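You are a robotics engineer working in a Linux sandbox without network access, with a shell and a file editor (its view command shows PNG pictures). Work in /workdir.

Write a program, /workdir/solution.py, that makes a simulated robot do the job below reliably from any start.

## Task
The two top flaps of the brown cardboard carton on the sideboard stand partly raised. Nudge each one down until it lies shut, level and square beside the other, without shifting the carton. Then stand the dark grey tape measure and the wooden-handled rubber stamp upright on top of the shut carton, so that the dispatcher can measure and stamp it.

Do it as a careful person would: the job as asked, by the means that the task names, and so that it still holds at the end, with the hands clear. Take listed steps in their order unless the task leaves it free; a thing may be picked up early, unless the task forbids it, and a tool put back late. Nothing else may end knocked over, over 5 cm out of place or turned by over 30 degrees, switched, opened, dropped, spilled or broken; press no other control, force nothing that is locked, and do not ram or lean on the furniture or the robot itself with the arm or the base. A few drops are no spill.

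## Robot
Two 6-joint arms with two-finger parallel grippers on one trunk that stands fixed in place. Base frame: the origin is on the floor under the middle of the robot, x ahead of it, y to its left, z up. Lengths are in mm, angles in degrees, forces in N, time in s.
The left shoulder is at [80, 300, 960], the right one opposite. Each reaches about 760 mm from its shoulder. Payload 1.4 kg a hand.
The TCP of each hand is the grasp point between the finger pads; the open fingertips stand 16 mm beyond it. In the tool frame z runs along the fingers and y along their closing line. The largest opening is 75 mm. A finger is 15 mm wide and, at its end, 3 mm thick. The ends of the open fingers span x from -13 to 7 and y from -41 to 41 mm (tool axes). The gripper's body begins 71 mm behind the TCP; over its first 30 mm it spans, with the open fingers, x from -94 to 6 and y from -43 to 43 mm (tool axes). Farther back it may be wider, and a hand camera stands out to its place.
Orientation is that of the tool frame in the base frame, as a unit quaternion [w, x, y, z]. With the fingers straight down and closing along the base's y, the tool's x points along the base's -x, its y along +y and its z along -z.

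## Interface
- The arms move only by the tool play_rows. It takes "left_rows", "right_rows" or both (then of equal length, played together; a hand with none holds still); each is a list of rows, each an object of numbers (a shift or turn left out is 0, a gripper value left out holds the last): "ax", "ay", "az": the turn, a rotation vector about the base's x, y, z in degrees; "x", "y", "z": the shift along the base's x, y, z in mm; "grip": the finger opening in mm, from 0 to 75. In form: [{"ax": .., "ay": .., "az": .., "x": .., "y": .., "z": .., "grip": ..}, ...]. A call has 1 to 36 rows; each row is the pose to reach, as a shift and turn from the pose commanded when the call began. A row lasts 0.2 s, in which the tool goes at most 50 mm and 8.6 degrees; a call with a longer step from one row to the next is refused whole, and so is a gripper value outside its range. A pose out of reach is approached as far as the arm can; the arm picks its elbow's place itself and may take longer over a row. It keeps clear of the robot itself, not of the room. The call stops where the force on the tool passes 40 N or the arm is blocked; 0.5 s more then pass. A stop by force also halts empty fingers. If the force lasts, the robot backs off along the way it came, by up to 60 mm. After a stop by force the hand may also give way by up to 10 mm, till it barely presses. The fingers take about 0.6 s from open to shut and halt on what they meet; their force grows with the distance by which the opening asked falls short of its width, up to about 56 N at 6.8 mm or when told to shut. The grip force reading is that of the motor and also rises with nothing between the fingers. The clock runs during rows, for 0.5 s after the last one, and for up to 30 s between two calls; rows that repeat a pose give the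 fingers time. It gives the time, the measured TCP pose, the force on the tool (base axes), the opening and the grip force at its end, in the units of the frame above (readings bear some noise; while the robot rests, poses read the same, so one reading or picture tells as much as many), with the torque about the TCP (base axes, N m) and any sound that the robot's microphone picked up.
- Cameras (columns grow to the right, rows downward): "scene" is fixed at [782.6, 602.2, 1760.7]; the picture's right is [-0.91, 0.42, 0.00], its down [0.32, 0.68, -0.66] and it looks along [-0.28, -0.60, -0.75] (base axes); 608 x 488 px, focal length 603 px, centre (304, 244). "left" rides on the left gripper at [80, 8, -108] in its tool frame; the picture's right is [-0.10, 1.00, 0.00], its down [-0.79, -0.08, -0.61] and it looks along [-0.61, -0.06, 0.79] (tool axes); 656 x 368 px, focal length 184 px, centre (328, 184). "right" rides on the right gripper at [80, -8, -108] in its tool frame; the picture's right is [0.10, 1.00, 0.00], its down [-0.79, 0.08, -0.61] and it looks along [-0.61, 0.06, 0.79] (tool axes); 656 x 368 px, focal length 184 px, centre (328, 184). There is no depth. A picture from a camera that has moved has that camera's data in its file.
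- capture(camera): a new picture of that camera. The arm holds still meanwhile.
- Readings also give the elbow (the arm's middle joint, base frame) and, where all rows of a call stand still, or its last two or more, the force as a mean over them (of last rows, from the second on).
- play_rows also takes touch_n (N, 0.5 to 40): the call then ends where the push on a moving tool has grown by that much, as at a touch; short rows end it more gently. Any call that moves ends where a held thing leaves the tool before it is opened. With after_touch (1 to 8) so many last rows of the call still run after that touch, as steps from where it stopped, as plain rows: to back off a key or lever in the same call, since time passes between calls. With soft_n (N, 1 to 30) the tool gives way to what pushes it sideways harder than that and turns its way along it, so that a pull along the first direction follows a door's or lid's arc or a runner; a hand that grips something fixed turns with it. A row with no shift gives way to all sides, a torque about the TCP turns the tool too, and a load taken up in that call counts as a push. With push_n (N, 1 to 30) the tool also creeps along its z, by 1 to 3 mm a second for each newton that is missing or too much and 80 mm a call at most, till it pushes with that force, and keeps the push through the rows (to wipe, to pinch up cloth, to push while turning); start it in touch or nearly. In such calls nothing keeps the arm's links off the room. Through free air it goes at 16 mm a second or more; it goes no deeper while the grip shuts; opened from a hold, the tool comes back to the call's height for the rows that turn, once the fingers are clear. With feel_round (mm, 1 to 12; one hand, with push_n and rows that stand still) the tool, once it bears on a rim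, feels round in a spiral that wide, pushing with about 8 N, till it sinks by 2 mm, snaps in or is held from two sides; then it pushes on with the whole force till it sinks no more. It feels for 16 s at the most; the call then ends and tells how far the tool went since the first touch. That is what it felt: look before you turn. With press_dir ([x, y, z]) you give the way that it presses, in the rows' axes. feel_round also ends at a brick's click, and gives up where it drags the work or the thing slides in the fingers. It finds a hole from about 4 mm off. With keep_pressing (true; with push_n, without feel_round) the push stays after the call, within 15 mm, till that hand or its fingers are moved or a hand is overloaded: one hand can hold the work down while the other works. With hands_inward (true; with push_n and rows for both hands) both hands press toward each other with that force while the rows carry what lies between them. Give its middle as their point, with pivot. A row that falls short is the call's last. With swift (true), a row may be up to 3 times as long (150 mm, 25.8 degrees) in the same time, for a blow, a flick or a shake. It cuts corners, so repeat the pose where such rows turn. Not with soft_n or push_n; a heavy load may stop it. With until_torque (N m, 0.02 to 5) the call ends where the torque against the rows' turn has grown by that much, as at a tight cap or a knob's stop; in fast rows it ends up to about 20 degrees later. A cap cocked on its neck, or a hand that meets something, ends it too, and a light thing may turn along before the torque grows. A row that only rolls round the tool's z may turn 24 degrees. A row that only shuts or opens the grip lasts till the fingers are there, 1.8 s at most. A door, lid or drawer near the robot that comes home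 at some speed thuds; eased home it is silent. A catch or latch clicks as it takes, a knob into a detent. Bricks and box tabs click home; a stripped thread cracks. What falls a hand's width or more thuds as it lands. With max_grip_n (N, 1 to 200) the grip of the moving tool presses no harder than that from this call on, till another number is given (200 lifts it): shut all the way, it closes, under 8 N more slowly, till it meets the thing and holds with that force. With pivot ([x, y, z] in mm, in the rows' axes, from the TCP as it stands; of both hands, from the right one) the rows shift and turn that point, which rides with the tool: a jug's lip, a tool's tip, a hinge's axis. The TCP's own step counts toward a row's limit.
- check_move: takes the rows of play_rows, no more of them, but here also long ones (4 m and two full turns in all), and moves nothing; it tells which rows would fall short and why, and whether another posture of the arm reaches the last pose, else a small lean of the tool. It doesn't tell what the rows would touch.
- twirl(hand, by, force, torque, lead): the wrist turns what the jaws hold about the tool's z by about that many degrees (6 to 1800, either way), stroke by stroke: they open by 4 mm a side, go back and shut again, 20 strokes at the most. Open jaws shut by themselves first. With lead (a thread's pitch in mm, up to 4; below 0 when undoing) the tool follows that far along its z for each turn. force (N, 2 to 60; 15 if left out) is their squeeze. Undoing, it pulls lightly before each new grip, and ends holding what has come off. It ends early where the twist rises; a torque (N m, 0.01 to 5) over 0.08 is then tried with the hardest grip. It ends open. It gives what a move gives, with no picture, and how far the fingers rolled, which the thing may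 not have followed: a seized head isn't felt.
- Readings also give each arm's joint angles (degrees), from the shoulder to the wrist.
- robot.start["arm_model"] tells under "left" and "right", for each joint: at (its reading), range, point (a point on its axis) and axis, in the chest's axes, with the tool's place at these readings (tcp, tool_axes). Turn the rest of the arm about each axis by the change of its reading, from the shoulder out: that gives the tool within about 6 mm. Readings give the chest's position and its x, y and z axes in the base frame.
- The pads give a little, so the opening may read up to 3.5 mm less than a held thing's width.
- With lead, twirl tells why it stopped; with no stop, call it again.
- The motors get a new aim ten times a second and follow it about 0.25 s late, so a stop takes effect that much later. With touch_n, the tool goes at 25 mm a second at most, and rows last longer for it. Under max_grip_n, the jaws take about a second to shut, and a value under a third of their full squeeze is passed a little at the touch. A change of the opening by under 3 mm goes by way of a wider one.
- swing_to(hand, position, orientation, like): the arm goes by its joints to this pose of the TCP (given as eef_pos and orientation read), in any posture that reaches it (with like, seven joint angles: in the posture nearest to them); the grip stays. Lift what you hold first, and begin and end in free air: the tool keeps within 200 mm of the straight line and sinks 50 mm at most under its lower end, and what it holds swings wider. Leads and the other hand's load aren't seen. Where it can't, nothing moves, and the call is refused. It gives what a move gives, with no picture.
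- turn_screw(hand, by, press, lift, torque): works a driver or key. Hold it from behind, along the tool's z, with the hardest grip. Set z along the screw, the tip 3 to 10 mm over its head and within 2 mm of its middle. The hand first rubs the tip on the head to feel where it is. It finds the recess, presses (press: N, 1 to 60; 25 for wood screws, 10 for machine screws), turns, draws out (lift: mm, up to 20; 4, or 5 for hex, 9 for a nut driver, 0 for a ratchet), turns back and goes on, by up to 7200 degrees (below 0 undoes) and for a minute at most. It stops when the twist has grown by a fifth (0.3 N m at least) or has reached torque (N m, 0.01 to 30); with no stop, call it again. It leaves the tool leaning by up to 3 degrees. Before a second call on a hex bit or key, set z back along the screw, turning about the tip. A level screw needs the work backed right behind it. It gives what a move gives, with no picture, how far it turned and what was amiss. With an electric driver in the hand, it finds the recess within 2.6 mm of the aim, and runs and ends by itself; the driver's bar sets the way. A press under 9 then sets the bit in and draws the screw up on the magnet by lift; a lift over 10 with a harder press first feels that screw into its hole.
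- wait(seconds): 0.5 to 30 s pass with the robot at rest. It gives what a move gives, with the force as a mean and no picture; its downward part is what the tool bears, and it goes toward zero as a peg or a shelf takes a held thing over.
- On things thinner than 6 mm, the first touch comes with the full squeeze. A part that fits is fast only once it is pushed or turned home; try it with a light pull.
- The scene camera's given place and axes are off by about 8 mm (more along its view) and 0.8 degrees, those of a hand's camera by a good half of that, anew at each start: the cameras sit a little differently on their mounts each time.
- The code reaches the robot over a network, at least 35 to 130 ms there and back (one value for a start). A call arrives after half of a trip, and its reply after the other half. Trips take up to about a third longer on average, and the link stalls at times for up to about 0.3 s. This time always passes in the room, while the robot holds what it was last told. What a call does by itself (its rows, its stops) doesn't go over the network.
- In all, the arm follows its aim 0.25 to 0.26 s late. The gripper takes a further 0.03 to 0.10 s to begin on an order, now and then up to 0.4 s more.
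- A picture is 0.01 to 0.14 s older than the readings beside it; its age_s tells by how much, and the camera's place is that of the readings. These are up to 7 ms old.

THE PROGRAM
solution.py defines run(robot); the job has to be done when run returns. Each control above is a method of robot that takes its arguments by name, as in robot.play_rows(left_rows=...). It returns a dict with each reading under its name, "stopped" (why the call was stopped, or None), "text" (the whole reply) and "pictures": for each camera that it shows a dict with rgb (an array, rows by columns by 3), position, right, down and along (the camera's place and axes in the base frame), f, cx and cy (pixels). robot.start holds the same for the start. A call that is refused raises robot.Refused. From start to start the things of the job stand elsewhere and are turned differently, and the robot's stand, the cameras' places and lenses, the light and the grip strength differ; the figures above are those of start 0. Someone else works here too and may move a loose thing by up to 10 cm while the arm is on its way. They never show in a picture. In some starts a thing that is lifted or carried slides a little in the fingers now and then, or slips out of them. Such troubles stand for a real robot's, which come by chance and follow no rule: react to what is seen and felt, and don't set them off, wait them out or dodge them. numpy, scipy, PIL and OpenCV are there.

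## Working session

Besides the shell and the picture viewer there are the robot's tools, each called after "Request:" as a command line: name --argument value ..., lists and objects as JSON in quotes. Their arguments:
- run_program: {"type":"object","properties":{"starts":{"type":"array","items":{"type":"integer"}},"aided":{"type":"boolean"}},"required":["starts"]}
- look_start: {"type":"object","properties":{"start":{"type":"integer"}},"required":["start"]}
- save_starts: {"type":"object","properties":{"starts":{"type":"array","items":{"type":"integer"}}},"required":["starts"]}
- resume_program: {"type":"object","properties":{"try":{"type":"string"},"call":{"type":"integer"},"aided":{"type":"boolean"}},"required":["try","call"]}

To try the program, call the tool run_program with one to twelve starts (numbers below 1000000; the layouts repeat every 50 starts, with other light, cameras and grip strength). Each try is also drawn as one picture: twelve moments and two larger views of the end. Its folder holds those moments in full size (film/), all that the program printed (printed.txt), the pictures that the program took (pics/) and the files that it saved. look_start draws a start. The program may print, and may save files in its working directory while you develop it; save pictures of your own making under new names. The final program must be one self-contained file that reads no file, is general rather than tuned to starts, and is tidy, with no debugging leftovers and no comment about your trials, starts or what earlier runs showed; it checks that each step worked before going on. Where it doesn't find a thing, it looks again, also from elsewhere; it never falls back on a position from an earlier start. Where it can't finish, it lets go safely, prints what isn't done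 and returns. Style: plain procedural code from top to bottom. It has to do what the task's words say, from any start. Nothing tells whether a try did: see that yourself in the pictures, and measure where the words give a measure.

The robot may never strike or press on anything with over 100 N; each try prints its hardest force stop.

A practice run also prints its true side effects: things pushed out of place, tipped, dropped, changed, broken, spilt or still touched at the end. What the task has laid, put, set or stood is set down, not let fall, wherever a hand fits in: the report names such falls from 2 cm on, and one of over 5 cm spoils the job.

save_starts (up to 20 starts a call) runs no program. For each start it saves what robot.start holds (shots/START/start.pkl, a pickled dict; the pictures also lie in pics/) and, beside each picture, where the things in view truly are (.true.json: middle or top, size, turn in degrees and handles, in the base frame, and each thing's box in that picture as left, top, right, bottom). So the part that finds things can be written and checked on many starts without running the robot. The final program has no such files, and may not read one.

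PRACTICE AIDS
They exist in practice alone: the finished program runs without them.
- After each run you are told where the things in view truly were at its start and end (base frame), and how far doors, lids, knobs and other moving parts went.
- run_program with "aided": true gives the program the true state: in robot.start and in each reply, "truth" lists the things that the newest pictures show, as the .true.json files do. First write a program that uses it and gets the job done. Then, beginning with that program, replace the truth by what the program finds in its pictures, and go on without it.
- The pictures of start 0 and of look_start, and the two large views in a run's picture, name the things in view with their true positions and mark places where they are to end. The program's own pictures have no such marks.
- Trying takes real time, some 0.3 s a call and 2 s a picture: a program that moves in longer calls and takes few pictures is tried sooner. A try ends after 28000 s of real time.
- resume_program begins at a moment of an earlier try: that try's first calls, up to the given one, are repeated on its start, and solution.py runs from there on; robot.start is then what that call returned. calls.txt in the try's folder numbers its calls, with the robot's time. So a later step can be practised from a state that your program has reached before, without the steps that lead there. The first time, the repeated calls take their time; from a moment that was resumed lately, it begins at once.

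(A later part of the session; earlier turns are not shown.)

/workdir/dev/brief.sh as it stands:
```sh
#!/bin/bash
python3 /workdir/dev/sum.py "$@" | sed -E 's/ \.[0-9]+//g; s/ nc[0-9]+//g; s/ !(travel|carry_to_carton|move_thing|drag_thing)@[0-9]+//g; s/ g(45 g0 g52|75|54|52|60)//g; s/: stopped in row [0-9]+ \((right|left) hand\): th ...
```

```bash
cd /workdir && ls runs | tail -15 && dev/brief.sh runs/024* 2>&1 | cut -c1-200 | head -120
```

```text
021_start3204
022_start3232
023_start3229
024_start4011
024_start4012
024_start4013
024_start4015
024_start4016
024_start4018
024_start4020
024_start4024
024_start4026
024_start4030
024_start4033
024_start4034
024_start4011 F *13 F *28 A:r/75/F g32 A:r/75/T g32 A:l/75/T g30 !find_near@111
024_start4012 F *12 F A:r/75/T g32 STOP@44slip ANEW@47 A:r/75/T g32 A:l/75/T g29 !find_near@109 ANEW@109
024_start4013 F *13 F *26 A:r/75/T g32 A:l/75/T g30
024_start4015 F *14 F *28 A:r/75/T g32 A:r/75/F g32 A:r/75/F g67 A:r/75/F g72 A:r/75/T g32 A:l/75/T g30
024_start4016 F F *26 A:r/75/T g32 A:l/60/T g30
024_start4018 F *13 F *25 A:r/75/T g32 A:l/75/T g30
024_start4020 F F *25 A:r/75/T g32 A:l/75/T g29
024_start4024 F *12 F A:r/75/F g32 A:r/75/T g32 A:l/75/T g30
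024_start4026 F *12 F *26 A:r/75/F g32 A:r/75/T g32 A:l/75/T g29
024_start4030 F *12 F *26 A:r/75/T g32 A:l/75/T g29
024_start4033 F *11 F *25 A:r/75/T g32 A:l/75/T g29
024_start4034 F *13 F *30 A:r/75/T g32 A:l/60/T g30
```

```bash
cd /workdir && cat build.sh && wc -l src/* && cat src/a_*.py
```

```text
#!/bin/bash
cd /workdir
cat src/[a-d]_*.py > solution.py
if [ "$1" != final ]; then cat dev/wrap.py >> solution.py; fi
python3 -c "import solution" && rm -rf __pycache__
  256 src/a_geom.py
  356 src/b_vision.py
  174 src/c_motion.py
  630 src/d_job.py
 1416 total
"""Shut the carton's two flaps, then stand the tape measure and the stamp on it.

Lengths are in mm and angles in degrees, in the base frame unless stated.
A carton is [x, y, z, yaw, flap angle, flap angle]. A thing is [x, y, z, yaw, roll, pitch],
where roll and pitch are those of one of its ways to rest. In both, x, y, z is the point
of the ground under its middle.
"""
from collections import namedtuple

import cv2
import numpy as np
from scipy.spatial.transform import Rotation

# The sideboard's height, the carton's size, and the roll and pitch at which the things can rest.
UP = np.array([0.0, 0.0, 1.0])
TABLE = 920.0
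HALF_LENGTH, HALF_WIDTH, HINGE_HEIGHT, CARTON_HEIGHT, FLAP = 140.0, 100.0, 127.5, 130.0, 99.5
TAPE, STAMP = "tape measure", "rubber stamp"
UPRIGHT, LYING, ON_RIM = (0.0, 0.0), (90.0, 0.0), (0.0, -101.0)
RESTS = {TAPE: (UPRIGHT, LYING, ON_RIM), STAMP: (UPRIGHT, LYING)}

# The arms. SAG is how far a loaded hand may hang below its command.
SIDE = {"left": 1.0, "right": -1.0}
UPPER_ARM, FOREARM, FOREARM_BEND, WRIST = 264.0, 252.2, 13.76, 74.0
WRIST_TO_TCP = np.array([44.0, 0.0, 166.3])
JOINT_LOW = np.array([-100.0, -60.0, 27.0, -87.0, 4.0, -116.0])
JOINT_HIGH = np.array([100.0, 110.0, 165.0, 87.0, 176.0, 116.0])
WIDE = 75.0
GRIP_FORCE = 40.0
SAG = 18.0

# The grasps to choose from.
TILTS = np.arange(30.0, 82, 3)
GRASP_HEIGHTS = {TAPE: (45.0, 53.0), STAMP: (54.0, 59.0)}
LYING_GRASP_HEIGHT = {TAPE: 31.0, STAMP: 60.0}
LYING_HEADINGS = {TAPE: (0, 90, 180, 270), STAMP: (-40, -20, 0, 20, 40, 140, 160, 180, 200, 220)}
OPENINGS = (WIDE, 60.0, 48.0)

# The share of an outline that must lie on a picture's edges, and the headings from which the hands look.
CARTON_MATCH = 0.5
NEAR_MATCH = {TAPE: 0.45, STAMP: 0.38}
SEARCH_MATCH = {TAPE: 0.6, STAMP: 0.38}
LOOKOUTS = (10.0, 40.0, -20.0)
SHUT_ANGLE = 6.0

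Fit = namedtuple("Fit", "pose turn match support")


# ---------------------------------------------------------------- geometry

def rot(vector):
    return Rotation.from_rotvec(vector, degrees=True).as_matrix()


def rotvec(matrix):
    return Rotation.from_matrix(matrix).as_rotvec(degrees=True)


def length(vectors):
    return np.linalg.norm(vectors, axis=-1)


def wrap(angle, period=360.0):
    return (angle + period / 2) % period - period / 2


def grid(*values):
    """All combinations of the values, one flat array for each."""
    return [a.ravel() for a in np.meshgrid(*values, indexing="ij")]


def attitude(heading, tilt, roll=0.0):
    """Tool axes with the fingers tilted from straight down toward a heading."""
    angles = np.stack(np.broadcast_arrays(heading, 180.0 - tilt, roll), -1)
    return Rotation.from_euler("ZYZ", angles, degrees=True).as_matrix()


def arm_base(hand):
    return np.array([60.0, 300.0 * SIDE[hand], 960.0])


def bearing(hand, point):
    way = point - arm_base(hand)
    return np.degrees(np.arctan2(way[..., 1], way[..., 0]))


def inverse(hand, position, axes):
    """Joint angles (elbow up) for tool poses; too far a pose gives a straight elbow."""
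    wrist = position - axes @ WRIST_TO_TCP - arm_base(hand)
    swing = np.arctan2(wrist[..., 1], wrist[..., 0])
    out = np.stack([np.cos(swing), np.sin(swing), 0 * swing], -1)
    x, z = axes[..., 0] + 0 * out, axes[..., 2] + 0 * out
    pitch = np.arctan2((z * out).sum(-1), z[..., 2]) % (2 * np.pi)
    yaw = np.arcsin(np.clip((z * np.cross(UP, out)).sum(-1), -1, 1))
    x0 = out * np.cos(pitch)[..., None] - UP * np.sin(pitch)[..., None]
    roll = np.arctan2((x * np.cross(z, x0)).sum(-1), (x * x0).sum(-1))
    r = length(wrist[..., :2]) - 20 - WRIST * np.sin(pitch)
    h = wrist[..., 2] - WRIST * np.cos(pitch)
    bend = np.arccos(np.clip((r * r + h * h - UPPER_ARM ** 2 - FOREARM ** 2) / (2 * UPPER_ARM * FOREARM), -1, 1))
    lean = np.arctan2(r, h) - np.arctan2(FOREARM * np.sin(bend), UPPER_ARM + FOREARM * np.cos(bend))
    elbow = bend + np.radians(FOREARM_BEND)
    return np.degrees(np.stack([swing, lean, elbow, pitch - lean - elbow, np.pi / 2 + yaw, roll], -1))


def forward(hand, joints):
    """Tool position, tool axes, elbow and wrist for joint angles."""
    swing, lean, elbow, pitch, yaw, roll = np.moveaxis(np.radians(joints), -1, 0)
    out = np.stack([np.cos(swing), np.sin(swing), 0 * swing], -1)

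    def link(size, angle):
        return size * (out * np.sin(angle)[..., None] + UP * np.cos(angle)[..., None])

    elbow_at = arm_base(hand) + 20 * out + link(UPPER_ARM, lean)
    wrist_at = elbow_at + link(FOREARM, lean + elbow - np.radians(FOREARM_BEND))
    turn = Rotation.from_euler("ZYX", np.stack([swing, lean + elbow + pitch, np.pi / 2 - yaw], -1))
    axes = (turn * Rotation.from_rotvec(roll[..., None] * UP)).as_matrix()
    return wrist_at + link(WRIST, lean + elbow + pitch) + axes @ WRIST_TO_TCP, axes, elbow_at, wrist_at


def joint_room(joints):
    return np.minimum(joints - JOINT_LOW, JOINT_HIGH - joints).min(-1)


def hand_balls(hand, opening):
    """Spheres (x, y, z, radius; tool axes) that cover fingers, gripper and camera stalk."""
    y, side = opening / 2, SIDE[hand]
    half = np.array([(0, y + 1, 13, 4), (-3, y + 1, -3, 8), (-4, y + 2, -17, 10), (-5, y + 4, -31, 12),
                     (-4, y + 9, -46, 12), (-4, y + 13, -61, 13), (-45, y + 4, -62, 13),
                     (-10, 28, -86, 18), (-45, 28, -86, 18), (-80, 28, -86, 18)])
    rest = [(-44, 0, -118, 36), (-44, 0, -166, 42), (20, 2 * side, -125, 13), (50, 5 * side, -117, 13),
            (80, 8 * side, -108, 16)]
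    return np.vstack([half, half * [1, -1, 1, 1], rest])


def arm_balls(hand, joints, balls):
    """Centres and radii of the spheres that ride on the tool, followed by those of the arm."""
    position, axes, elbow, wrist = forward(hand, joints)
    centres = position[..., None, :] + balls[:, :3] @ np.swapaxes(axes, -1, -2)
    links = [elbow + t * (wrist - elbow) for t in np.linspace(0, 1, 7)]
    links += [elbow + t * (arm_base(hand) - elbow) for t in (0.2, 0.4, 0.6)]
    knuckle, across = position - axes @ WRIST_TO_TCP, np.cross(UP, wrist - arm_base(hand))
    links.append(knuckle + 52 * np.cross((knuckle - wrist) / WRIST, across / length(across)[..., None]))
    return np.concatenate([centres, np.stack(links, -2)], -2), np.r_[balls[:, 3], [42.0] * len(links)]


def gaps(centres, radii, boxes):
    """Each sphere's distance from the sideboard's top and from boxes (middle, axes, half size)."""
    gap = np.hypot(np.maximum(280 - centres[..., 0], 0), np.maximum(centres[..., 2] - TABLE, 0))
    for middle, axes, half in boxes:
        over = abs((centres - middle) @ axes) - half
        gap = np.minimum(gap, length(np.maximum(over, 0)) + np.minimum(over.max(-1), 0))
    return gap - radii


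def clearance(hand, joints, balls, boxes):
    return gaps(*arm_balls(hand, joints, balls), boxes).min(-1)


# ---------------------------------------------------------------- shapes

CARTON_FACES = [(0, 1, 2), (6, 7, 8), (0, 6, 2), (1, 7, 3), (2, 3, 4), (8, 9, 10), (2, 3, 8)]
CARTON_EDGES = [(0, 1), (2, 3), (4, 5), (0, 2), (1, 3), (6, 7), (8, 9), (10, 11), (6, 8), (7, 9),
                (0, 6), (1, 7), (2, 8), (3, 9)]
FLAP_ENDS = [(2, 4), (3, 5), (8, 10), (9, 11)]


def axes_of(body):
    return rot(body[3] * UP)


def on_carton(carton, along, across, height):
    return np.stack(np.broadcast_arrays(along, across, height), -1) @ axes_of(carton).T + carton[:3]


def carton_corners(carton):
    """For each long side: the two ends of its foot, of its hinge and of its flap's free edge."""
    corners = []
    for side, angle in zip((1, -1), np.radians(carton[4:6])):
        for across, height in ((HALF_WIDTH, 0), (HALF_WIDTH, HINGE_HEIGHT),
                               (HALF_WIDTH - FLAP * np.cos(angle), HINGE_HEIGHT + FLAP * np.sin(angle))):
            corners += [(HALF_LENGTH, side * across, height), (-HALF_LENGTH, side * across, height)]
    return on_carton(carton, *np.transpose(corners))


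def carton_boxes(carton):
    """The body and the two flaps as boxes."""
    axes, corners = axes_of(carton), carton_corners(carton)
    boxes = [(carton[:3] + UP * CARTON_HEIGHT / 2, axes, np.array([HALF_LENGTH, HALF_WIDTH, CARTON_HEIGHT / 2]))]
    for flap, angle in ((corners[2:6], -carton[4]), (corners[8:12], carton[5])):
        boxes.append((flap.mean(0), axes @ rot([angle, 0, 0]), np.array([HALF_LENGTH, FLAP / 2, 2.0])))
    return boxes


def tape_parts():
    case = []
    for inset, y in ((0.0, 12.0), (3.0, 14.7)):
        outline = [(32.5, inset), (35.5 - inset, 3)]
        outline += [((35.5 - inset) * np.cos(a), 32.5 + (34.5 - inset) * np.sin(a)) for a in np.arange(6) * np.pi / 11]
        case += [(a * x, b * y, z) for x, z in outline for a in (1, -1) for b in (1, -1)]
    discs = [(26.5 * np.cos(a), y, 35.5 + 26.5 * np.sin(a)) for a in np.arange(12) * np.pi / 6 for y in (16.3, -16.3)]
    return [np.array(case + discs)]


def stamp_parts():
    def turned(profile):
        return np.array([(r * np.cos(a), r * np.sin(a), z) for r, z in profile for a in np.arange(14) * np.pi / 7])

    corner = (28.7, 13.3, 3), (30.2, 13.3, 5), (28.7, 14.8, 5), (30.2, 13.3, 16), (28.7, 14.8, 16), (28.2, 12.8, 18)
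    block = [(a * x, b * y, z) for a in (1, -1) for b in (1, -1) for x, y, z in corner]
    knob = turned([(7.5, 40), (13.7, 54), (15.2, 63), (13.7, 68.5), (8, 74), (2, 76.5)])
    return [np.array(block), knob, turned([(7.8, 18), (7.3, 41)])]


PARTS = {TAPE: tape_parts(), STAMP: stamp_parts()}


def rest_of(thing):
    return min(RESTS[TAPE], key=lambda rest: length(thing[4:] - rest))


def lies(thing):
    return rest_of(thing) == LYING


def thing_frame(thing):
    """The middle of a thing's foot, and its axes."""
    axes = Rotation.from_euler("ZXY", thing[..., 3:], degrees=True).as_matrix()
    return thing[..., :3] + np.where(thing[..., 4:5] > 70, 16, 35) * UP - 35 * axes[..., 2], axes


def thing_at(foot, axes):
    """The thing that comes to rest when it is let go with this foot and these axes."""
    rests = np.array([(0, 0, 0, yaw, *rest) for yaw in range(360) for rest in (UPRIGHT, LYING, ON_RIM)])
    feet, frames = thing_frame(rests)
    best = np.argmax((frames * axes).sum((1, 2)))
    return np.r_[foot - feet[best], rests[best, 3:]]


def thing_parts(name, thing):
    foot, axes = thing_frame(thing)
    return [foot + part @ axes.T for part in PARTS[name]]


def thing_boxes(name, thing):
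    foot, axes = thing_frame(thing)
    return [(foot + axes @ (part.max(0) + part.min(0)) / 2, axes, np.ptp(part, axis=0) / 2) for part in PARTS[name]]


def grasp_point(thing, height):
    """Where the TCP goes to hold a thing at that height, or that far from its foot if it lies."""
    if not lies(thing):
        return thing[:3] + np.multiply.outer(height, UP)
    foot, axes = thing_frame(thing)
    return foot + np.multiply.outer(height, axes[:, 2]) + 8 * UP
```

```bash
cd /workdir && cat src/b_*.py
```

```text
# ---------------------------------------------------------------- vision

def project(view, points):
    local = (points - view["eye"]) @ view["axes"].T
    return view["centre"] + view["f"] * local[..., :2] / np.maximum(local[..., 2:], 1.0)


def depth_of(view, points):
    return (points - view["eye"]) @ view["axes"][2]


def rays(view, pixels):
    flat = (pixels - view["centre"]) / view["f"]
    return np.concatenate([flat, np.ones_like(flat[..., :1])], -1) @ view["axes"]


def sample(image, pixels):
    """Interpolated image values; zero outside the picture."""
    spots = np.clip(pixels, -9, 9999).astype(np.float32).reshape(-1, pixels.shape[-2], 2)
    values = [cv2.remap(image, spots[i:i + 30000], None, cv2.INTER_LINEAR) for i in range(0, len(spots), 30000)]
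    return np.concatenate(values).reshape(pixels.shape[:-1] + image.shape[2:])


def read_pose(reading, hand):
    w, x, y, z = reading[hand + "_orientation"]
    return np.array(reading[hand + "_eef_pos"], float), Rotation.from_quat([x, y, z, w]).as_matrix()


def free_of_robot(view, camera, reading):
    """1 where the picture shows the room and 0 where it shows an arm."""
    free = np.ones(view["rgb"].shape[:2], np.float32)
    for hand in SIDE:
        position, axes = read_pose(reading, hand)
        y = reading[hand + "_opening"] / 2
        if hand == camera:
            finger = np.array([(5, y - 2, 19), (5, y + 6, 19), (-14, y - 2, 3), (8, y + 27, -55), (8, y + 28, -70),
                               (8, y, -75), (-66, y - 2, -62)])
            body = np.array([(x, b * 50, z) for x, z in ((7, -56), (-70, -60), (7, -120)) for b in (1, -1)])
            for part in (finger, finger * [1, -1, 1], body):
                outline = cv2.convexHull(project(view, position + part @ axes.T).round().astype(np.int32))
                cv2.fillConvexPoly(free, outline, 0)
            continue
        centres, radii = arm_balls(hand, inverse(hand, position, axes), hand_balls(hand, 2 * y))
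        for pixel, depth, radius in zip(project(view, centres), depth_of(view, centres), radii):
            if depth > 100:
                cv2.circle(free, (int(pixel[0]), int(pixel[1])), int((radius + 16) * view["f"] / depth), 0, -1)
    return free


def plumb(view):
    """The small turn of a camera that makes the room's straight lines upright, level and square."""
    lines = cv2.createLineSegmentDetector().detect(cv2.cvtColor(view["rgb"], cv2.COLOR_RGB2GRAY))[0]
    turn = np.zeros(3)
    if lines is None:
        return turn
    lines = lines.reshape(-1, 2, 2)
    size = length(lines[:, 0] - lines[:, 1])
    worth = np.minimum(size, 120) / 40 * (size > 14) * (sample(view["free"], lines).min(1) > 0.99)
    normals = np.cross(rays(view, lines[:, 0]), rays(view, lines[:, 1]))
    normals /= length(normals)[:, None]
    for tolerance in (5, 4, 3, 2, 1.5, 1, 1, 0.7, 0.7, 0.7):
        turned = normals @ rot(turn).T
        direction = np.eye(3)[abs(turned).argmin(1)]
        miss, slope = np.degrees((turned * direction).sum(1)), np.cross(turned, direction)
        weighted = slope.T * worth / (1 + (miss / tolerance) ** 2) ** 2
        turn -= np.linalg.solve(weighted @ slope + np.eye(3) / 16, weighted @ miss + turn / 16)
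    return turn


def turn_view(view, turn):
    view["eye"] = view["pivot"] + turn @ (view["eye"] - view["pivot"])
    view["axes"] = view["axes"] @ turn.T


def shift_view(view, shift):
    view["eye"], view["pivot"] = view["eye"] + shift, view["pivot"] + shift


def box_depth(view, boxes, grow):
    """For each pixel, the depth at which its ray enters a box (very far where it meets none)."""
    rows, columns = view["free"].shape
    sight = rays(view, np.dstack(np.meshgrid(np.arange(0, columns, 2) + 0.5, np.arange(0, rows, 2) + 0.5)))
    depth = np.full(sight.shape[:2], 1e4)
    for middle, axes, half in boxes:
        origin, way = (view["eye"] - middle) @ axes, sight @ axes + 1e-9
        a, b = (-half - grow - origin) / way, (half + grow - origin) / way
        near, far = np.minimum(a, b).max(-1), np.maximum(a, b).min(-1)
        depth = np.where((near < far) & (near > 0), np.minimum(near, depth), depth)
    return cv2.resize(depth.astype(np.float32), (columns, rows), interpolation=cv2.INTER_NEAREST)


def make_view(camera, reading):
    """A picture with its camera, as brightness and two hues. A hand's camera is set right by the room's lines."""
    picture = reading["pictures"][camera]
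    view = {"rgb": np.ascontiguousarray(picture["rgb"], np.uint8), "eye": np.array(picture["position"], float),
            "axes": np.array([picture["right"], picture["down"], picture["along"]], float),
            "f": picture["f"], "centre": np.array([picture["cx"], picture["cy"]]) - 0.5}
    view["free"] = free_of_robot(view, camera, reading)
    view["pivot"] = view["eye"]
    if camera in SIDE:
        view["pivot"] = read_pose(reading, camera)[0]
        view["skew"] = rot(plumb(view))
        turn_view(view, view["skew"])
    red, green, blue = cv2.split(np.log(cv2.GaussianBlur(view["rgb"].astype(np.float32), (0, 0), 0.7) + 8))
    view["colour"] = np.dstack([(red + green + blue) / 3, red - green, green - blue])
    return view


def ground_colour(view, carton):
    """The colour of the sideboard's top as this camera gives it."""
    bare = view["free"] if carton is None else view["free"] * (box_depth(view, carton_boxes(carton), 15) > 9e3)
    pixels = project(view, np.stack(grid(np.arange(440.0, 790, 10), np.arange(-450.0, 450, 10), TABLE), -1))
    top = sample(view["colour"], pixels)[sample(bare, pixels) > 0.99]
    return np.median(top if len(top) > 60 else view["colour"][view["free"] > 0], 0)


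def ramp(value, low, high):
    return np.clip((value - low) / (high - low), 0, 1)


def likeness(view, name):
    """How much each pixel looks like dark grey plastic (tape measure) or else like wood or card."""
    light, red, yellow = cv2.split(view["colour"] - view["ground"])
    if name == TAPE:
        return ramp(-light - 2 * np.minimum(red + yellow, 0), 0.4, 0.75) * ramp(red + yellow, 0.33, 0.23)
    return ramp(red + yellow, 0.12, 0.24) * (yellow > 0.08) * (yellow < 0.55) * (red > 0.02) * (red < 0.42)


def carton_outline(view, corners):
    """Points on the carton's visible edges, each as two corners and a share between them."""
    rows = []
    for a, b in CARTON_EDGES + [(a, b) for a, b in FLAP_ENDS if corners[b, 2] - corners[a, 2] > 7]:
        count = int(length(corners[a] - corners[b]) / 7)
        rows += [(a, b, (k + 0.5) / count) for k in range(count)]
    a, b, share = (np.array(column) for column in zip(*rows))
    sight = corners[a] + share[:, None] * (corners[b] - corners[a]) - view["eye"]
    shown = sight @ view["axes"][2] > 20
    for origin, i, j in CARTON_FACES:
        u, v = corners[i] - corners[origin], corners[j] - corners[origin]
        normal = np.cross(u, v)
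        reach = (corners[origin] - view["eye"]) @ normal / (sight @ normal + 1e-9)
        hit = view["eye"] + reach[:, None] * sight - corners[origin]
        inside = (abs(hit @ u / (u @ u) - 0.5) < 0.5) & (abs(hit @ v / (v @ v) - 0.5) < 0.5)
        shown &= ~(inside & (reach > 0) & (reach < 0.995))
    return a[shown], b[shown], share[shown]


def thing_outline(view, name, points):
    """Points round a thing's silhouette, in the same form as those of the carton."""
    pixels = project(view, points).astype(np.float32)
    starts = np.cumsum([0] + [len(part) for part in PARTS[name]])
    hulls = [i + cv2.convexHull(pixels[i:j], returnPoints=False).ravel() for i, j in zip(starts, starts[1:])]
    rows = []
    for hull in hulls:
        after = np.roll(hull, -1)
        run = np.r_[0, np.cumsum(length(pixels[after] - pixels[hull]))]
        place = np.interp(np.arange(0, run[-1], max(1.5, run[-1] / 70)), run, np.arange(len(run)))
        for k, share in zip(place.astype(int) % len(hull), place % 1):
            spot = (pixels[hull[k]] + share * (pixels[after[k]] - pixels[hull[k]])).tolist()
            if all(other is hull or cv2.pointPolygonTest(pixels[other], spot, True) < -0.5 for other in hulls):
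                rows.append((hull[k], after[k], share))
    return [np.array(column) for column in zip(*rows)] if rows else [np.zeros(0)] * 3


def fit_edges(view, model, outline, guess, spread, ranges, turn_spread, judge):
    """Draw a model's outline onto the picture's edges.

    The camera may turn a little too. judge(inside, outside) tells, from the pixels on an edge's two sides,
    how far it counts and whether it is in view. The fit's match is the share of the outline that lies
    on edges, and its support is by how many points these outnumber the others.
    """
    prior = np.r_[guess, 0.0, 0.0, 0.0]
    state, stiffness = prior.copy(), np.r_[spread, [turn_spread] * 3] ** -2.0

    def points(values):
        return (model(values[:-3]) - view["pivot"]) @ rot(values[-3:]) + view["pivot"]

    def trace(values, a, b, share):
        corners = points(values)
        return project(view, corners[a] + share[:, None] * (corners[b] - corners[a]))

    for reach in ranges:
        a, b, share = outline(points(state))
        if len(a) < 10:
            return Fit(prior[:-3], np.zeros(3), 0.0, 0.0)
        pixels = trace(state, a, b, share)
        tangent = trace(state, a, b, share + 0.01) - pixels
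        tangent = (tangent / (length(tangent)[:, None] + 1e-9))[:, None]
        normal = tangent[..., ::-1] * [1, -1]
        offsets = np.arange(-reach, reach + 0.01, 0.25)
        line = pixels[:, None] + offsets[:, None] * normal
        step = sum(sample(view["colour"], line + k * tangent + normal)
                   - sample(view["colour"], line + k * tangent - normal) for k in (-1.5, 0, 1.5))
        edge = length(step * [1, 1.5, 1.5]) / 3
        peak = np.pad(edge[:, 1:-1] * (edge[:, 1:-1] >= np.maximum(edge[:, 2:], edge[:, :-2])), ((0, 0), (1, 1)))
        strength = peak ** 2 / (peak ** 2 + 0.07 ** 2)
        strength *= judge(line - 2 * normal, line + 2 * normal)[0]
        best = np.argmax(strength * np.exp(-0.85 * (offsets / reach) ** 2), 1)
        shown = judge(pixels - 2 * normal[:, 0], pixels + 2 * normal[:, 0])[1]
        miss, weight = offsets[best], strength[np.arange(len(best)), best] * shown
        slope = np.stack([((trace(state + e, a, b, share) - pixels) * normal[:, 0]).sum(1) / 0.1
                          for e in 0.1 * np.eye(len(state))], 1)
        change = np.zeros(len(state))
        for _ in range(6):
            weighted = slope.T * weight / (1 + ((miss - slope @ change) / (0.35 * reach)) ** 2) ** 2 / 2
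            change = np.linalg.solve(weighted @ slope + np.diag(stiffness),
                                     weighted @ miss + (prior - state) * stiffness)
        state += change
    hits = (weight * np.exp(-0.25 * (miss - slope @ change) ** 2)).sum()
    return Fit(state[:-3], state[-3:], hits / (0.8 * shown.sum() + 0.2 * len(a)), 2 * hits - shown.sum())


def best_of(fits):
    return max(fits, key=lambda fit: fit.match)


def fit_carton(view, guess, spread, turn_spread=0.4, ranges=(12, 9, 6, 4, 3, 3)):
    def judge(inside, outside):
        shown = sample(view["free"], inside) * sample(view["free"], outside) > 0.99
        return shown, shown

    return fit_edges(view, carton_corners, lambda corners: carton_outline(view, corners), guess, spread, ranges,
                     turn_spread, judge)


def rims(view, spots, points, shares):
    """For a convex body put at each spot: pixels on its outline, their outward normals and their weights."""
    pixels = project(view, spots[:, None] + points).astype(np.float32)
    angles = np.arange(14, dtype=np.float32) * np.pi / 7
    rim = np.take_along_axis(pixels, (pixels @ np.stack([np.cos(angles), np.sin(angles)])).argmax(1)[..., None], 1)
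    side = np.roll(rim, -1, 1) - rim
    pixels = np.concatenate([rim + share * side for share in shares], 1)
    side = np.tile(side, (1, len(shares), 1))
    size = length(side) + 1e-6
    return pixels, side[..., ::-1] * [1, -1] / size[..., None], size / size.sum(1, keepdims=True)


def flap_angle(view, carton, flap):
    """The angle at which the flap's own colour fills its outline and ends there; nan where that doesn't show."""
    angles = np.arange(0.0, 71, 2)[:, None]
    side, slope = 1 if flap == 4 else -1, np.radians(angles)

    def pixels(along, out):
        return project(view, on_carton(carton, along, side * (HALF_WIDTH - out * np.cos(slope)),
                                       HINGE_HEIGHT + 1 + out * np.sin(slope)))

    face = pixels(*grid(np.arange(-120.0, 121, 20), np.arange(20.0, 90, 20)))
    own = np.median(sample(view["colour"], face), 1, keepdims=True)
    end, out = grid([-1, 1], np.arange(30.0, 95, 4))
    inside, outside = pixels(end * (HALF_LENGTH - 5), out), pixels(end * (HALF_LENGTH + 5), out)
    shown = sample(view["free"], inside) * sample(view["free"], outside) > 0.99
    within, beyond = (length(sample(view["colour"], spots) - own) for spots in (inside, outside))
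    score = (shown * (beyond - within) / (beyond + within + 0.05)).mean(1)
    return angles[score.argmax(), 0] if score.max() > 0.25 else np.nan


def fit_flaps(view, carton, spread, turn_spread=0.4):
    """Fit the carton, read its flaps' angles, and fit it again with these."""
    fit = fit_carton(view, carton, np.r_[spread, 2, 2], turn_spread)
    turned = dict(view)
    turn_view(turned, rot(fit.turn))
    angles = np.array([flap_angle(turned, fit.pose, flap) for flap in (4, 5)])
    guess = np.r_[fit.pose[:4], np.where(np.isnan(angles), carton[4:], angles)]
    return fit_carton(view, guess, np.r_[spread, 0.3, 0.3], turn_spread)


def search_carton(view, flaps, turn_spread=0.4):
    """Look for the carton all over the sideboard."""
    card = (cv2.GaussianBlur(likeness(view, "carton"), (0, 0), 3) - 0.5) * view["free"]
    spots = np.stack(grid(np.arange(350.0, 830, 15), np.arange(-300.0, 301, 15), TABLE), -1)
    guesses = []
    for yaw in range(0, 180, 10):
        rim, out, weight = rims(view, spots, carton_corners(np.r_[0, 0, 0, yaw, flaps]), (0.1, 0.3, 0.5, 0.7, 0.9))
        score = ((sample(card, rim - 6 * out) - sample(card, rim + 6 * out)) * weight).sum(1)
        guesses.append((score.max(), [*spots[score.argmax()], yaw, *flaps]))
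    fits = [fit_carton(view, guess, [50, 50, 6, 20, 8, 8], turn_spread, (14, 12, 9, 6, 4, 3))
            for _, guess in sorted(guesses, reverse=True)[:4]]
    return fit_flaps(view, best_of(fits).pose, [50, 50, 6, 20], turn_spread)


def thing_maps(view, name, carton):
    """The maps by which a thing is told from its ground.

    Against the carton the stamp's colour tells nothing, and the carton's own edges are left out.
    """
    light, red, yellow = cv2.split(view["colour"])
    like, depth = likeness(view, name), box_depth(view, carton_boxes(carton), 4)
    level = (red + yellow) / 0.13 if name == STAMP else (-light - 1.5 * (red + yellow)) / 0.3
    vague = (depth < 9e3) * like * (name == STAMP)
    corners = carton_corners(carton)
    a, b, share = carton_outline(view, corners)
    ends = project(view, corners[a] + share[:, None] * (corners[b] - corners[a])).clip(-999, 9999).round()
    same_edge = (a[1:] == a[:-1]) & (b[1:] == b[:-1]) & (np.diff(share) < 0.08)
    cv2.polylines(depth, list(np.stack([ends[:-1], ends[1:]], 1)[same_edge].astype(np.int32)), False, 0, 4)
    return np.dstack([like, level, vague, depth * (view["free"] > 0)]).astype(np.float32)


def judge_rim(maps, depth, inside, outside):
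    """How much pairs of pixels look like the rim of a thing at that depth, and whether it would show there."""
    inner, outer = sample(maps, inside), sample(maps, outside)
    shown = (np.minimum(inner[..., 3], outer[..., 3]) > depth - 30) & (depth > 60)
    contrast = np.maximum(ramp(inner[..., 1] - outer[..., 1], 0.2, 1.2) * (1 - inner[..., 2]), outer[..., 2])
    return np.maximum(0.15 + 0.85 * inner[..., 0], 0.6 * outer[..., 2]) * contrast * shown, shown


def fit_thing(view, name, maps, guess):
    depth = max(depth_of(view, guess[:3] + 35 * UP), 50)
    reach = np.clip(8 * view["f"] / depth, 4, 10)
    return fit_edges(view, lambda values: np.vstack(thing_parts(name, values)),
                     lambda points: thing_outline(view, name, points), guess, [12, 12, 5, 20, 0.01, 0.01],
                     (reach, reach, 0.7 * reach, 3, 3), 0.01,
                     lambda inside, outside: judge_rim(maps, depth, inside, outside))


def search_thing(view, name, carton, spots, rests, expected=None):
    """Fit a thing at the likeliest of the spots for each turn, then nearer and farther, and keep the best fit.

    Of fits that are about as good, the one closest to the expected pose (or to upright) and to a surface wins.
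    """
    def merit(fit):
        change = length(fit.pose[4:] / 12 if expected is None else np.delete(fit.pose - expected, 3))
        return fit.match - min(0.004 * change, 0.12) - 0.003 * abs(wrap(fit.pose[2] - TABLE, CARTON_HEIGHT))

    maps, guesses = thing_maps(view, name, carton), [] if expected is None else [expected]
    for turn in [(yaw, *rest) for rest in rests for yaw in range(0, 180 if rest == UPRIGHT else 360, 15)]:
        score = 0.0
        for part in thing_parts(name, np.r_[0, 0, 0, turn])[:2]:
            rim, out, weight = rims(view, spots, part, (0.25, 0.75))
            depth = depth_of(view, spots + part.mean(0))[:, None]
            out *= 5 * view["f"] / np.maximum(depth, 50)[..., None]
            likely, shown = judge_rim(maps, depth, rim - out, rim + out)
            step = length(sample(view["colour"], rim - out) - sample(view["colour"], rim + out))
            score += ((likely * ramp(step, 0.03, 0.12) + 0.3 * ~shown) * weight).sum(1)
        guesses.append(np.r_[spots[score.argmax()], turn])
    best = max((fit_thing(view, name, maps, guess) for guess in guesses), key=merit)
    ends = best.pose[:3] + np.outer([0, 70], UP)
    guesses = [best.pose + np.r_[farther * way / length(way), yaw, 0, 0]
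               for way in ends - view["eye"] for farther in (-18, 9) for yaw in (-12, 12)]
    return max([best] + [fit_thing(view, name, maps, guess) for guess in guesses], key=merit)


def spots_near(point, reach, step, heights=(-8.0, 0.0, 8.0)):
    offsets = np.arange(-reach, reach + 1.0, step)
    return point[:3] + np.stack(grid(offsets, offsets, heights), -1)


def resting_spots(carton):
    """Places that an arm can reach on the sideboard beside the carton and, once it is shut, on the carton."""
    spots = np.stack(grid(np.arange(310.0, 820, 9), np.arange(-560.0, 561, 9), TABLE), -1)
    gap = gaps(spots + 60 * UP, 0, carton_boxes(carton)[:1])
    on_top = (gap < -5) & (max(carton[4:]) < SHUT_ANGLE)
    spots[on_top, 2] += CARTON_HEIGHT
    reach = np.minimum(*(length(spots - arm_base(hand)) for hand in SIDE))
    return spots[(reach < 770) & (on_top | (gap > 5))]
```

```bash
cd /workdir && cat src/c_*.py
```

```text
# ---------------------------------------------------------------- motion

def pose_of(rig, hand):
    return read_pose(rig["reading"], hand)


def true_pose(rig, hand):
    """The hand's pose as its camera last showed it to differ from the readings."""
    (position, axes), (shift, skew) = pose_of(rig, hand), rig["error"][hand]
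    return position + shift, skew @ axes


def as_read(rig, hand, position, axes):
    """What the readings would be with the hand truly at this pose."""
    shift, skew = rig["error"][hand]
    return position - shift, skew.T @ axes


def opening_of(rig, hand):
    return rig["reading"][hand + "_opening"]


def other_hand(hand):
    return "left" if hand == "right" else "right"


def obstacles(rig, hand, without=None):
    """Boxes round the carton (the first three), the things and the other hand."""
    boxes = [] if rig["carton"] is None else carton_boxes(rig["carton"])
    for name, thing in rig["things"].items():
        if name != without:
            boxes += thing_boxes(name, thing)
    position, axes = pose_of(rig, other_hand(hand))
    return boxes + [(position - 95 * axes[:, 2], axes, np.array([90.0, 55.0, 105.0]))]


def play(rig, hand, positions, axes, stride):
    """Follow finely spaced poses at up to stride mm a row, easing in and out. False if that was stopped."""
    turns = length(rotvec(axes[1:] @ np.swapaxes(axes[:-1], 1, 2)))
    effort = np.r_[0, np.cumsum(np.maximum(length(np.diff(positions, axis=0)) / stride, turns / 6.5) + 1e-6)]
    count = int(effort[-1]) + 2
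    pace = np.minimum(np.minimum(np.arange(count), np.arange(count)[::-1]) + 1, 2)
    picks = np.interp(np.cumsum(pace) / pace.sum() * effort[-1], effort, np.arange(len(effort))).round().astype(int)
    for first in range(0, count, 36):
        origin, frame = rig["aim"][hand]
        part = picks[first:first + 36]
        values = np.hstack([positions[part] - origin, rotvec(axes[part] @ frame.T)])
        rows = [dict(zip(("x", "y", "z", "ax", "ay", "az"), row)) for row in values.tolist()]
        rig["reading"] = rig["robot"].play_rows(**{hand + "_rows": rows})
        stopped = rig["reading"]["stopped"]
        rig["aim"][hand] = pose_of(rig, hand) if stopped else (positions[part[-1]], axes[part[-1]])
        if stopped or length(pose_of(rig, hand)[0] - positions[part[-1]]) > 50:
            return False
    return True


def within_reach(hand, position, axes):
    """The pose itself, or else with the fingers leant outward as little as the arm needs to get there."""
    across = rot(bearing(hand, position) * UP)[:, 1]
    leant = rot(-np.arange(0.0, 25.0)[:, None] * across) @ axes
    return position, leant[np.argmax(np.minimum(joint_room(inverse(hand, position, leant)), 0))]


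def slide(rig, hand, position, axes, stride=14.0):
    """Move the commanded pose along a straight line."""
    (origin, frame), (position, axes) = rig["aim"][hand], within_reach(hand, position, axes)
    share = np.linspace(0, 1, 201)[:, None]
    return play(rig, hand, origin + share * (position - origin), rot(share * rotvec(axes @ frame.T)) @ frame, stride)


def trim(rig, hand, position, axes, tolerance):
    """Bring the measured pose to a pose close by, commanding as far beyond it as the soft joints trail."""
    for _ in range(3):
        at, frame = pose_of(rig, hand)
        miss, twist = position - at, rotvec(within_reach(hand, position, axes)[1] @ frame.T)
        if length(miss) < tolerance and length(twist) < tolerance:
            break
        aim, aim_axes = rig["aim"][hand]
        if not slide(rig, hand, position + np.clip(aim + 0.8 * miss - position, -12, 12), rot(0.6 * twist) @ aim_axes):
            return False
    return length(pose_of(rig, hand)[0] - position) < tolerance + 6


def shortfall(gap, run):
    """By how much paths come nearer to things than they should, given how near their two ends are."""
    need = np.minimum(gap[:, :1] + 0.3 * run, gap[:, -1:] + 0.3 * (run[:, -1:] - run))
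    return np.maximum(np.minimum(need - 2, 35) - gap, 0).max(1)


def travel(rig, hand, goal, stride=40.0, load=None):
    """Go to joint angles by the shortest of a family of arcs that keeps clear. load: name and tool points."""
    start = inverse(hand, *rig["aim"][hand])
    if abs(goal - start).max() < 0.5:
        return True
    balls, offset = hand_balls(hand, opening_of(rig, hand)), rig["error"][hand][0]
    if load:
        balls, offset = np.vstack([balls, np.c_[load[1], np.full(len(load[1]), 4.0)]]), offset - SAG * UP
    boxes = obstacles(rig, hand, load[0] if load else None)
    lift, fold, begin, end = grid([0, 6, 12, 18, 26, 36], [0, 12, 25, 40], [0, 0.25], [1, 0.75])

    def arcs(count, k):
        share = np.linspace(0, 1, count)
        done = ramp(share, begin[k, None], end[k, None])[..., None]
        bulge = lift[k, None] * [0, -1, 0, 0.6, 0, 0] + fold[k, None] * [0, -1, 1, 0, 0, 0]
        joints = start + (3 - 2 * done) * done ** 2 * (goal - start) + np.sin(np.pi * share)[:, None] * bulge[:, None]
        return np.clip(joints, np.minimum(JOINT_LOW, start), np.maximum(JOINT_HIGH, start))

    centres, radii = arm_balls(hand, arcs(40, np.arange(len(lift))).reshape(-1, 6), balls)
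    centres = centres.reshape(len(lift), 40, -1, 3) + offset
    run = np.cumsum(length(np.diff(centres, axis=1, prepend=centres[:, :1])).max(-1), 1)
    gap = gaps(centres, radii, boxes).min(-1)
    over_clutter = gaps(centres, radii, []).min(-1) - 70
    best = np.argmin(shortfall(gap, run) + 0.3 * shortfall(over_clutter, run) + 0.01 * run[:, -1])
    if gap[best].min() < min(gap[best, 0] - 4, 0):
        return False
    positions, axes = forward(hand, arcs(800, np.array([best]))[0])[:2]
    if not play(rig, hand, positions, axes, stride):
        rig["aim"][hand] = pose_of(rig, hand)
    return length(pose_of(rig, hand)[0] - positions[-1]) < 50


def raise_hand(rig, hand, height):
    """Go up to that height without turning, drawing back toward the shoulder where the reach needs it."""
    position, axes = rig["aim"][hand]
    rise, inward = height - position[2], -rot(bearing(hand, position) * UP)[:, 0]
    if rise > 0:
        goals = position + rise * UP + np.arange(0.0, 0.6 * rise, 3)[:, None] * inward
        reached = joint_room(inverse(hand, goals, axes)) >= 0
        slide(rig, hand, goals[np.argmax(reached) if reached.any() else -1], axes, 20.0)


def lower_to_rest(rig, hand, axes, lowest, stride):
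    """Step straight down till the hand no longer follows, then ease the push. False if it meets nothing."""
    heights = [pose_of(rig, hand)[0][2]]
    while len(heights) < 4 or np.ptp(heights[-4:]) > 3.5:
        if heights[-1] < lowest or not slide(rig, hand, rig["aim"][hand][0] - 6 * UP, axes, stride):
            return bool(rig["reading"]["stopped"])
        heights.append(pose_of(rig, hand)[0][2])
    return slide(rig, hand, rig["aim"][hand][0] + 4 * UP, axes)


def move_fingers(rig, hand, opening):
    rows = [{"grip": float(opening)}] * 2
    rig["reading"] = rig["robot"].play_rows(**{hand + "_rows": rows}, max_grip_n=GRIP_FORCE)
    rig["gripping"][hand] = opening == 0
    return opening_of(rig, hand)


def open_fingers(rig, hand, opening):
    for _ in range(3):
        if abs(opening_of(rig, hand) - opening) > 4 or rig["gripping"][hand]:
            move_fingers(rig, hand, opening)


def holds(rig, hand):
    """Whether the fingers are shut on something. A grip that has gone slack is tightened first."""
    if rig["gripping"][hand] and opening_of(rig, hand) > 10 and rig["reading"][hand + "_gripper_force"] < 8:
        move_fingers(rig, hand, 0.0)
    return rig["gripping"][hand] and opening_of(rig, hand) > 10


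def park(rig, hand):
    """Draw the arm back to where it hides the least of the work from the scene camera."""
    swing, lean = grid(SIDE[hand] * np.arange(0.0, 61, 15), [-12.0, -30.0])
    joints = np.stack(np.broadcast_arrays(swing, lean, 68 - lean, 75.0, 90.0, 0.0), -1)
    centres, radii = arm_balls(hand, joints, hand_balls(hand, WIDE))
    eye = np.array(rig["robot"].start["pictures"]["scene"]["position"])
    sight = np.stack(grid(np.arange(400.0, 760, 50), np.arange(-400.0, 401, 50), TABLE + 50), -1) - eye
    aside = length(np.cross((centres - eye)[:, :, None], sight / length(sight)[:, None]))
    hidden = (aside < radii[:, None] + 15).any(1).sum(1)
    crowding = np.maximum(60 - gaps(centres, radii, obstacles(rig, hand)[:-1]).min(1), 0)
    return travel(rig, hand, joints[np.argmin(hidden + crowding + 0.02 * abs(swing) - 0.02 * lean)])
```

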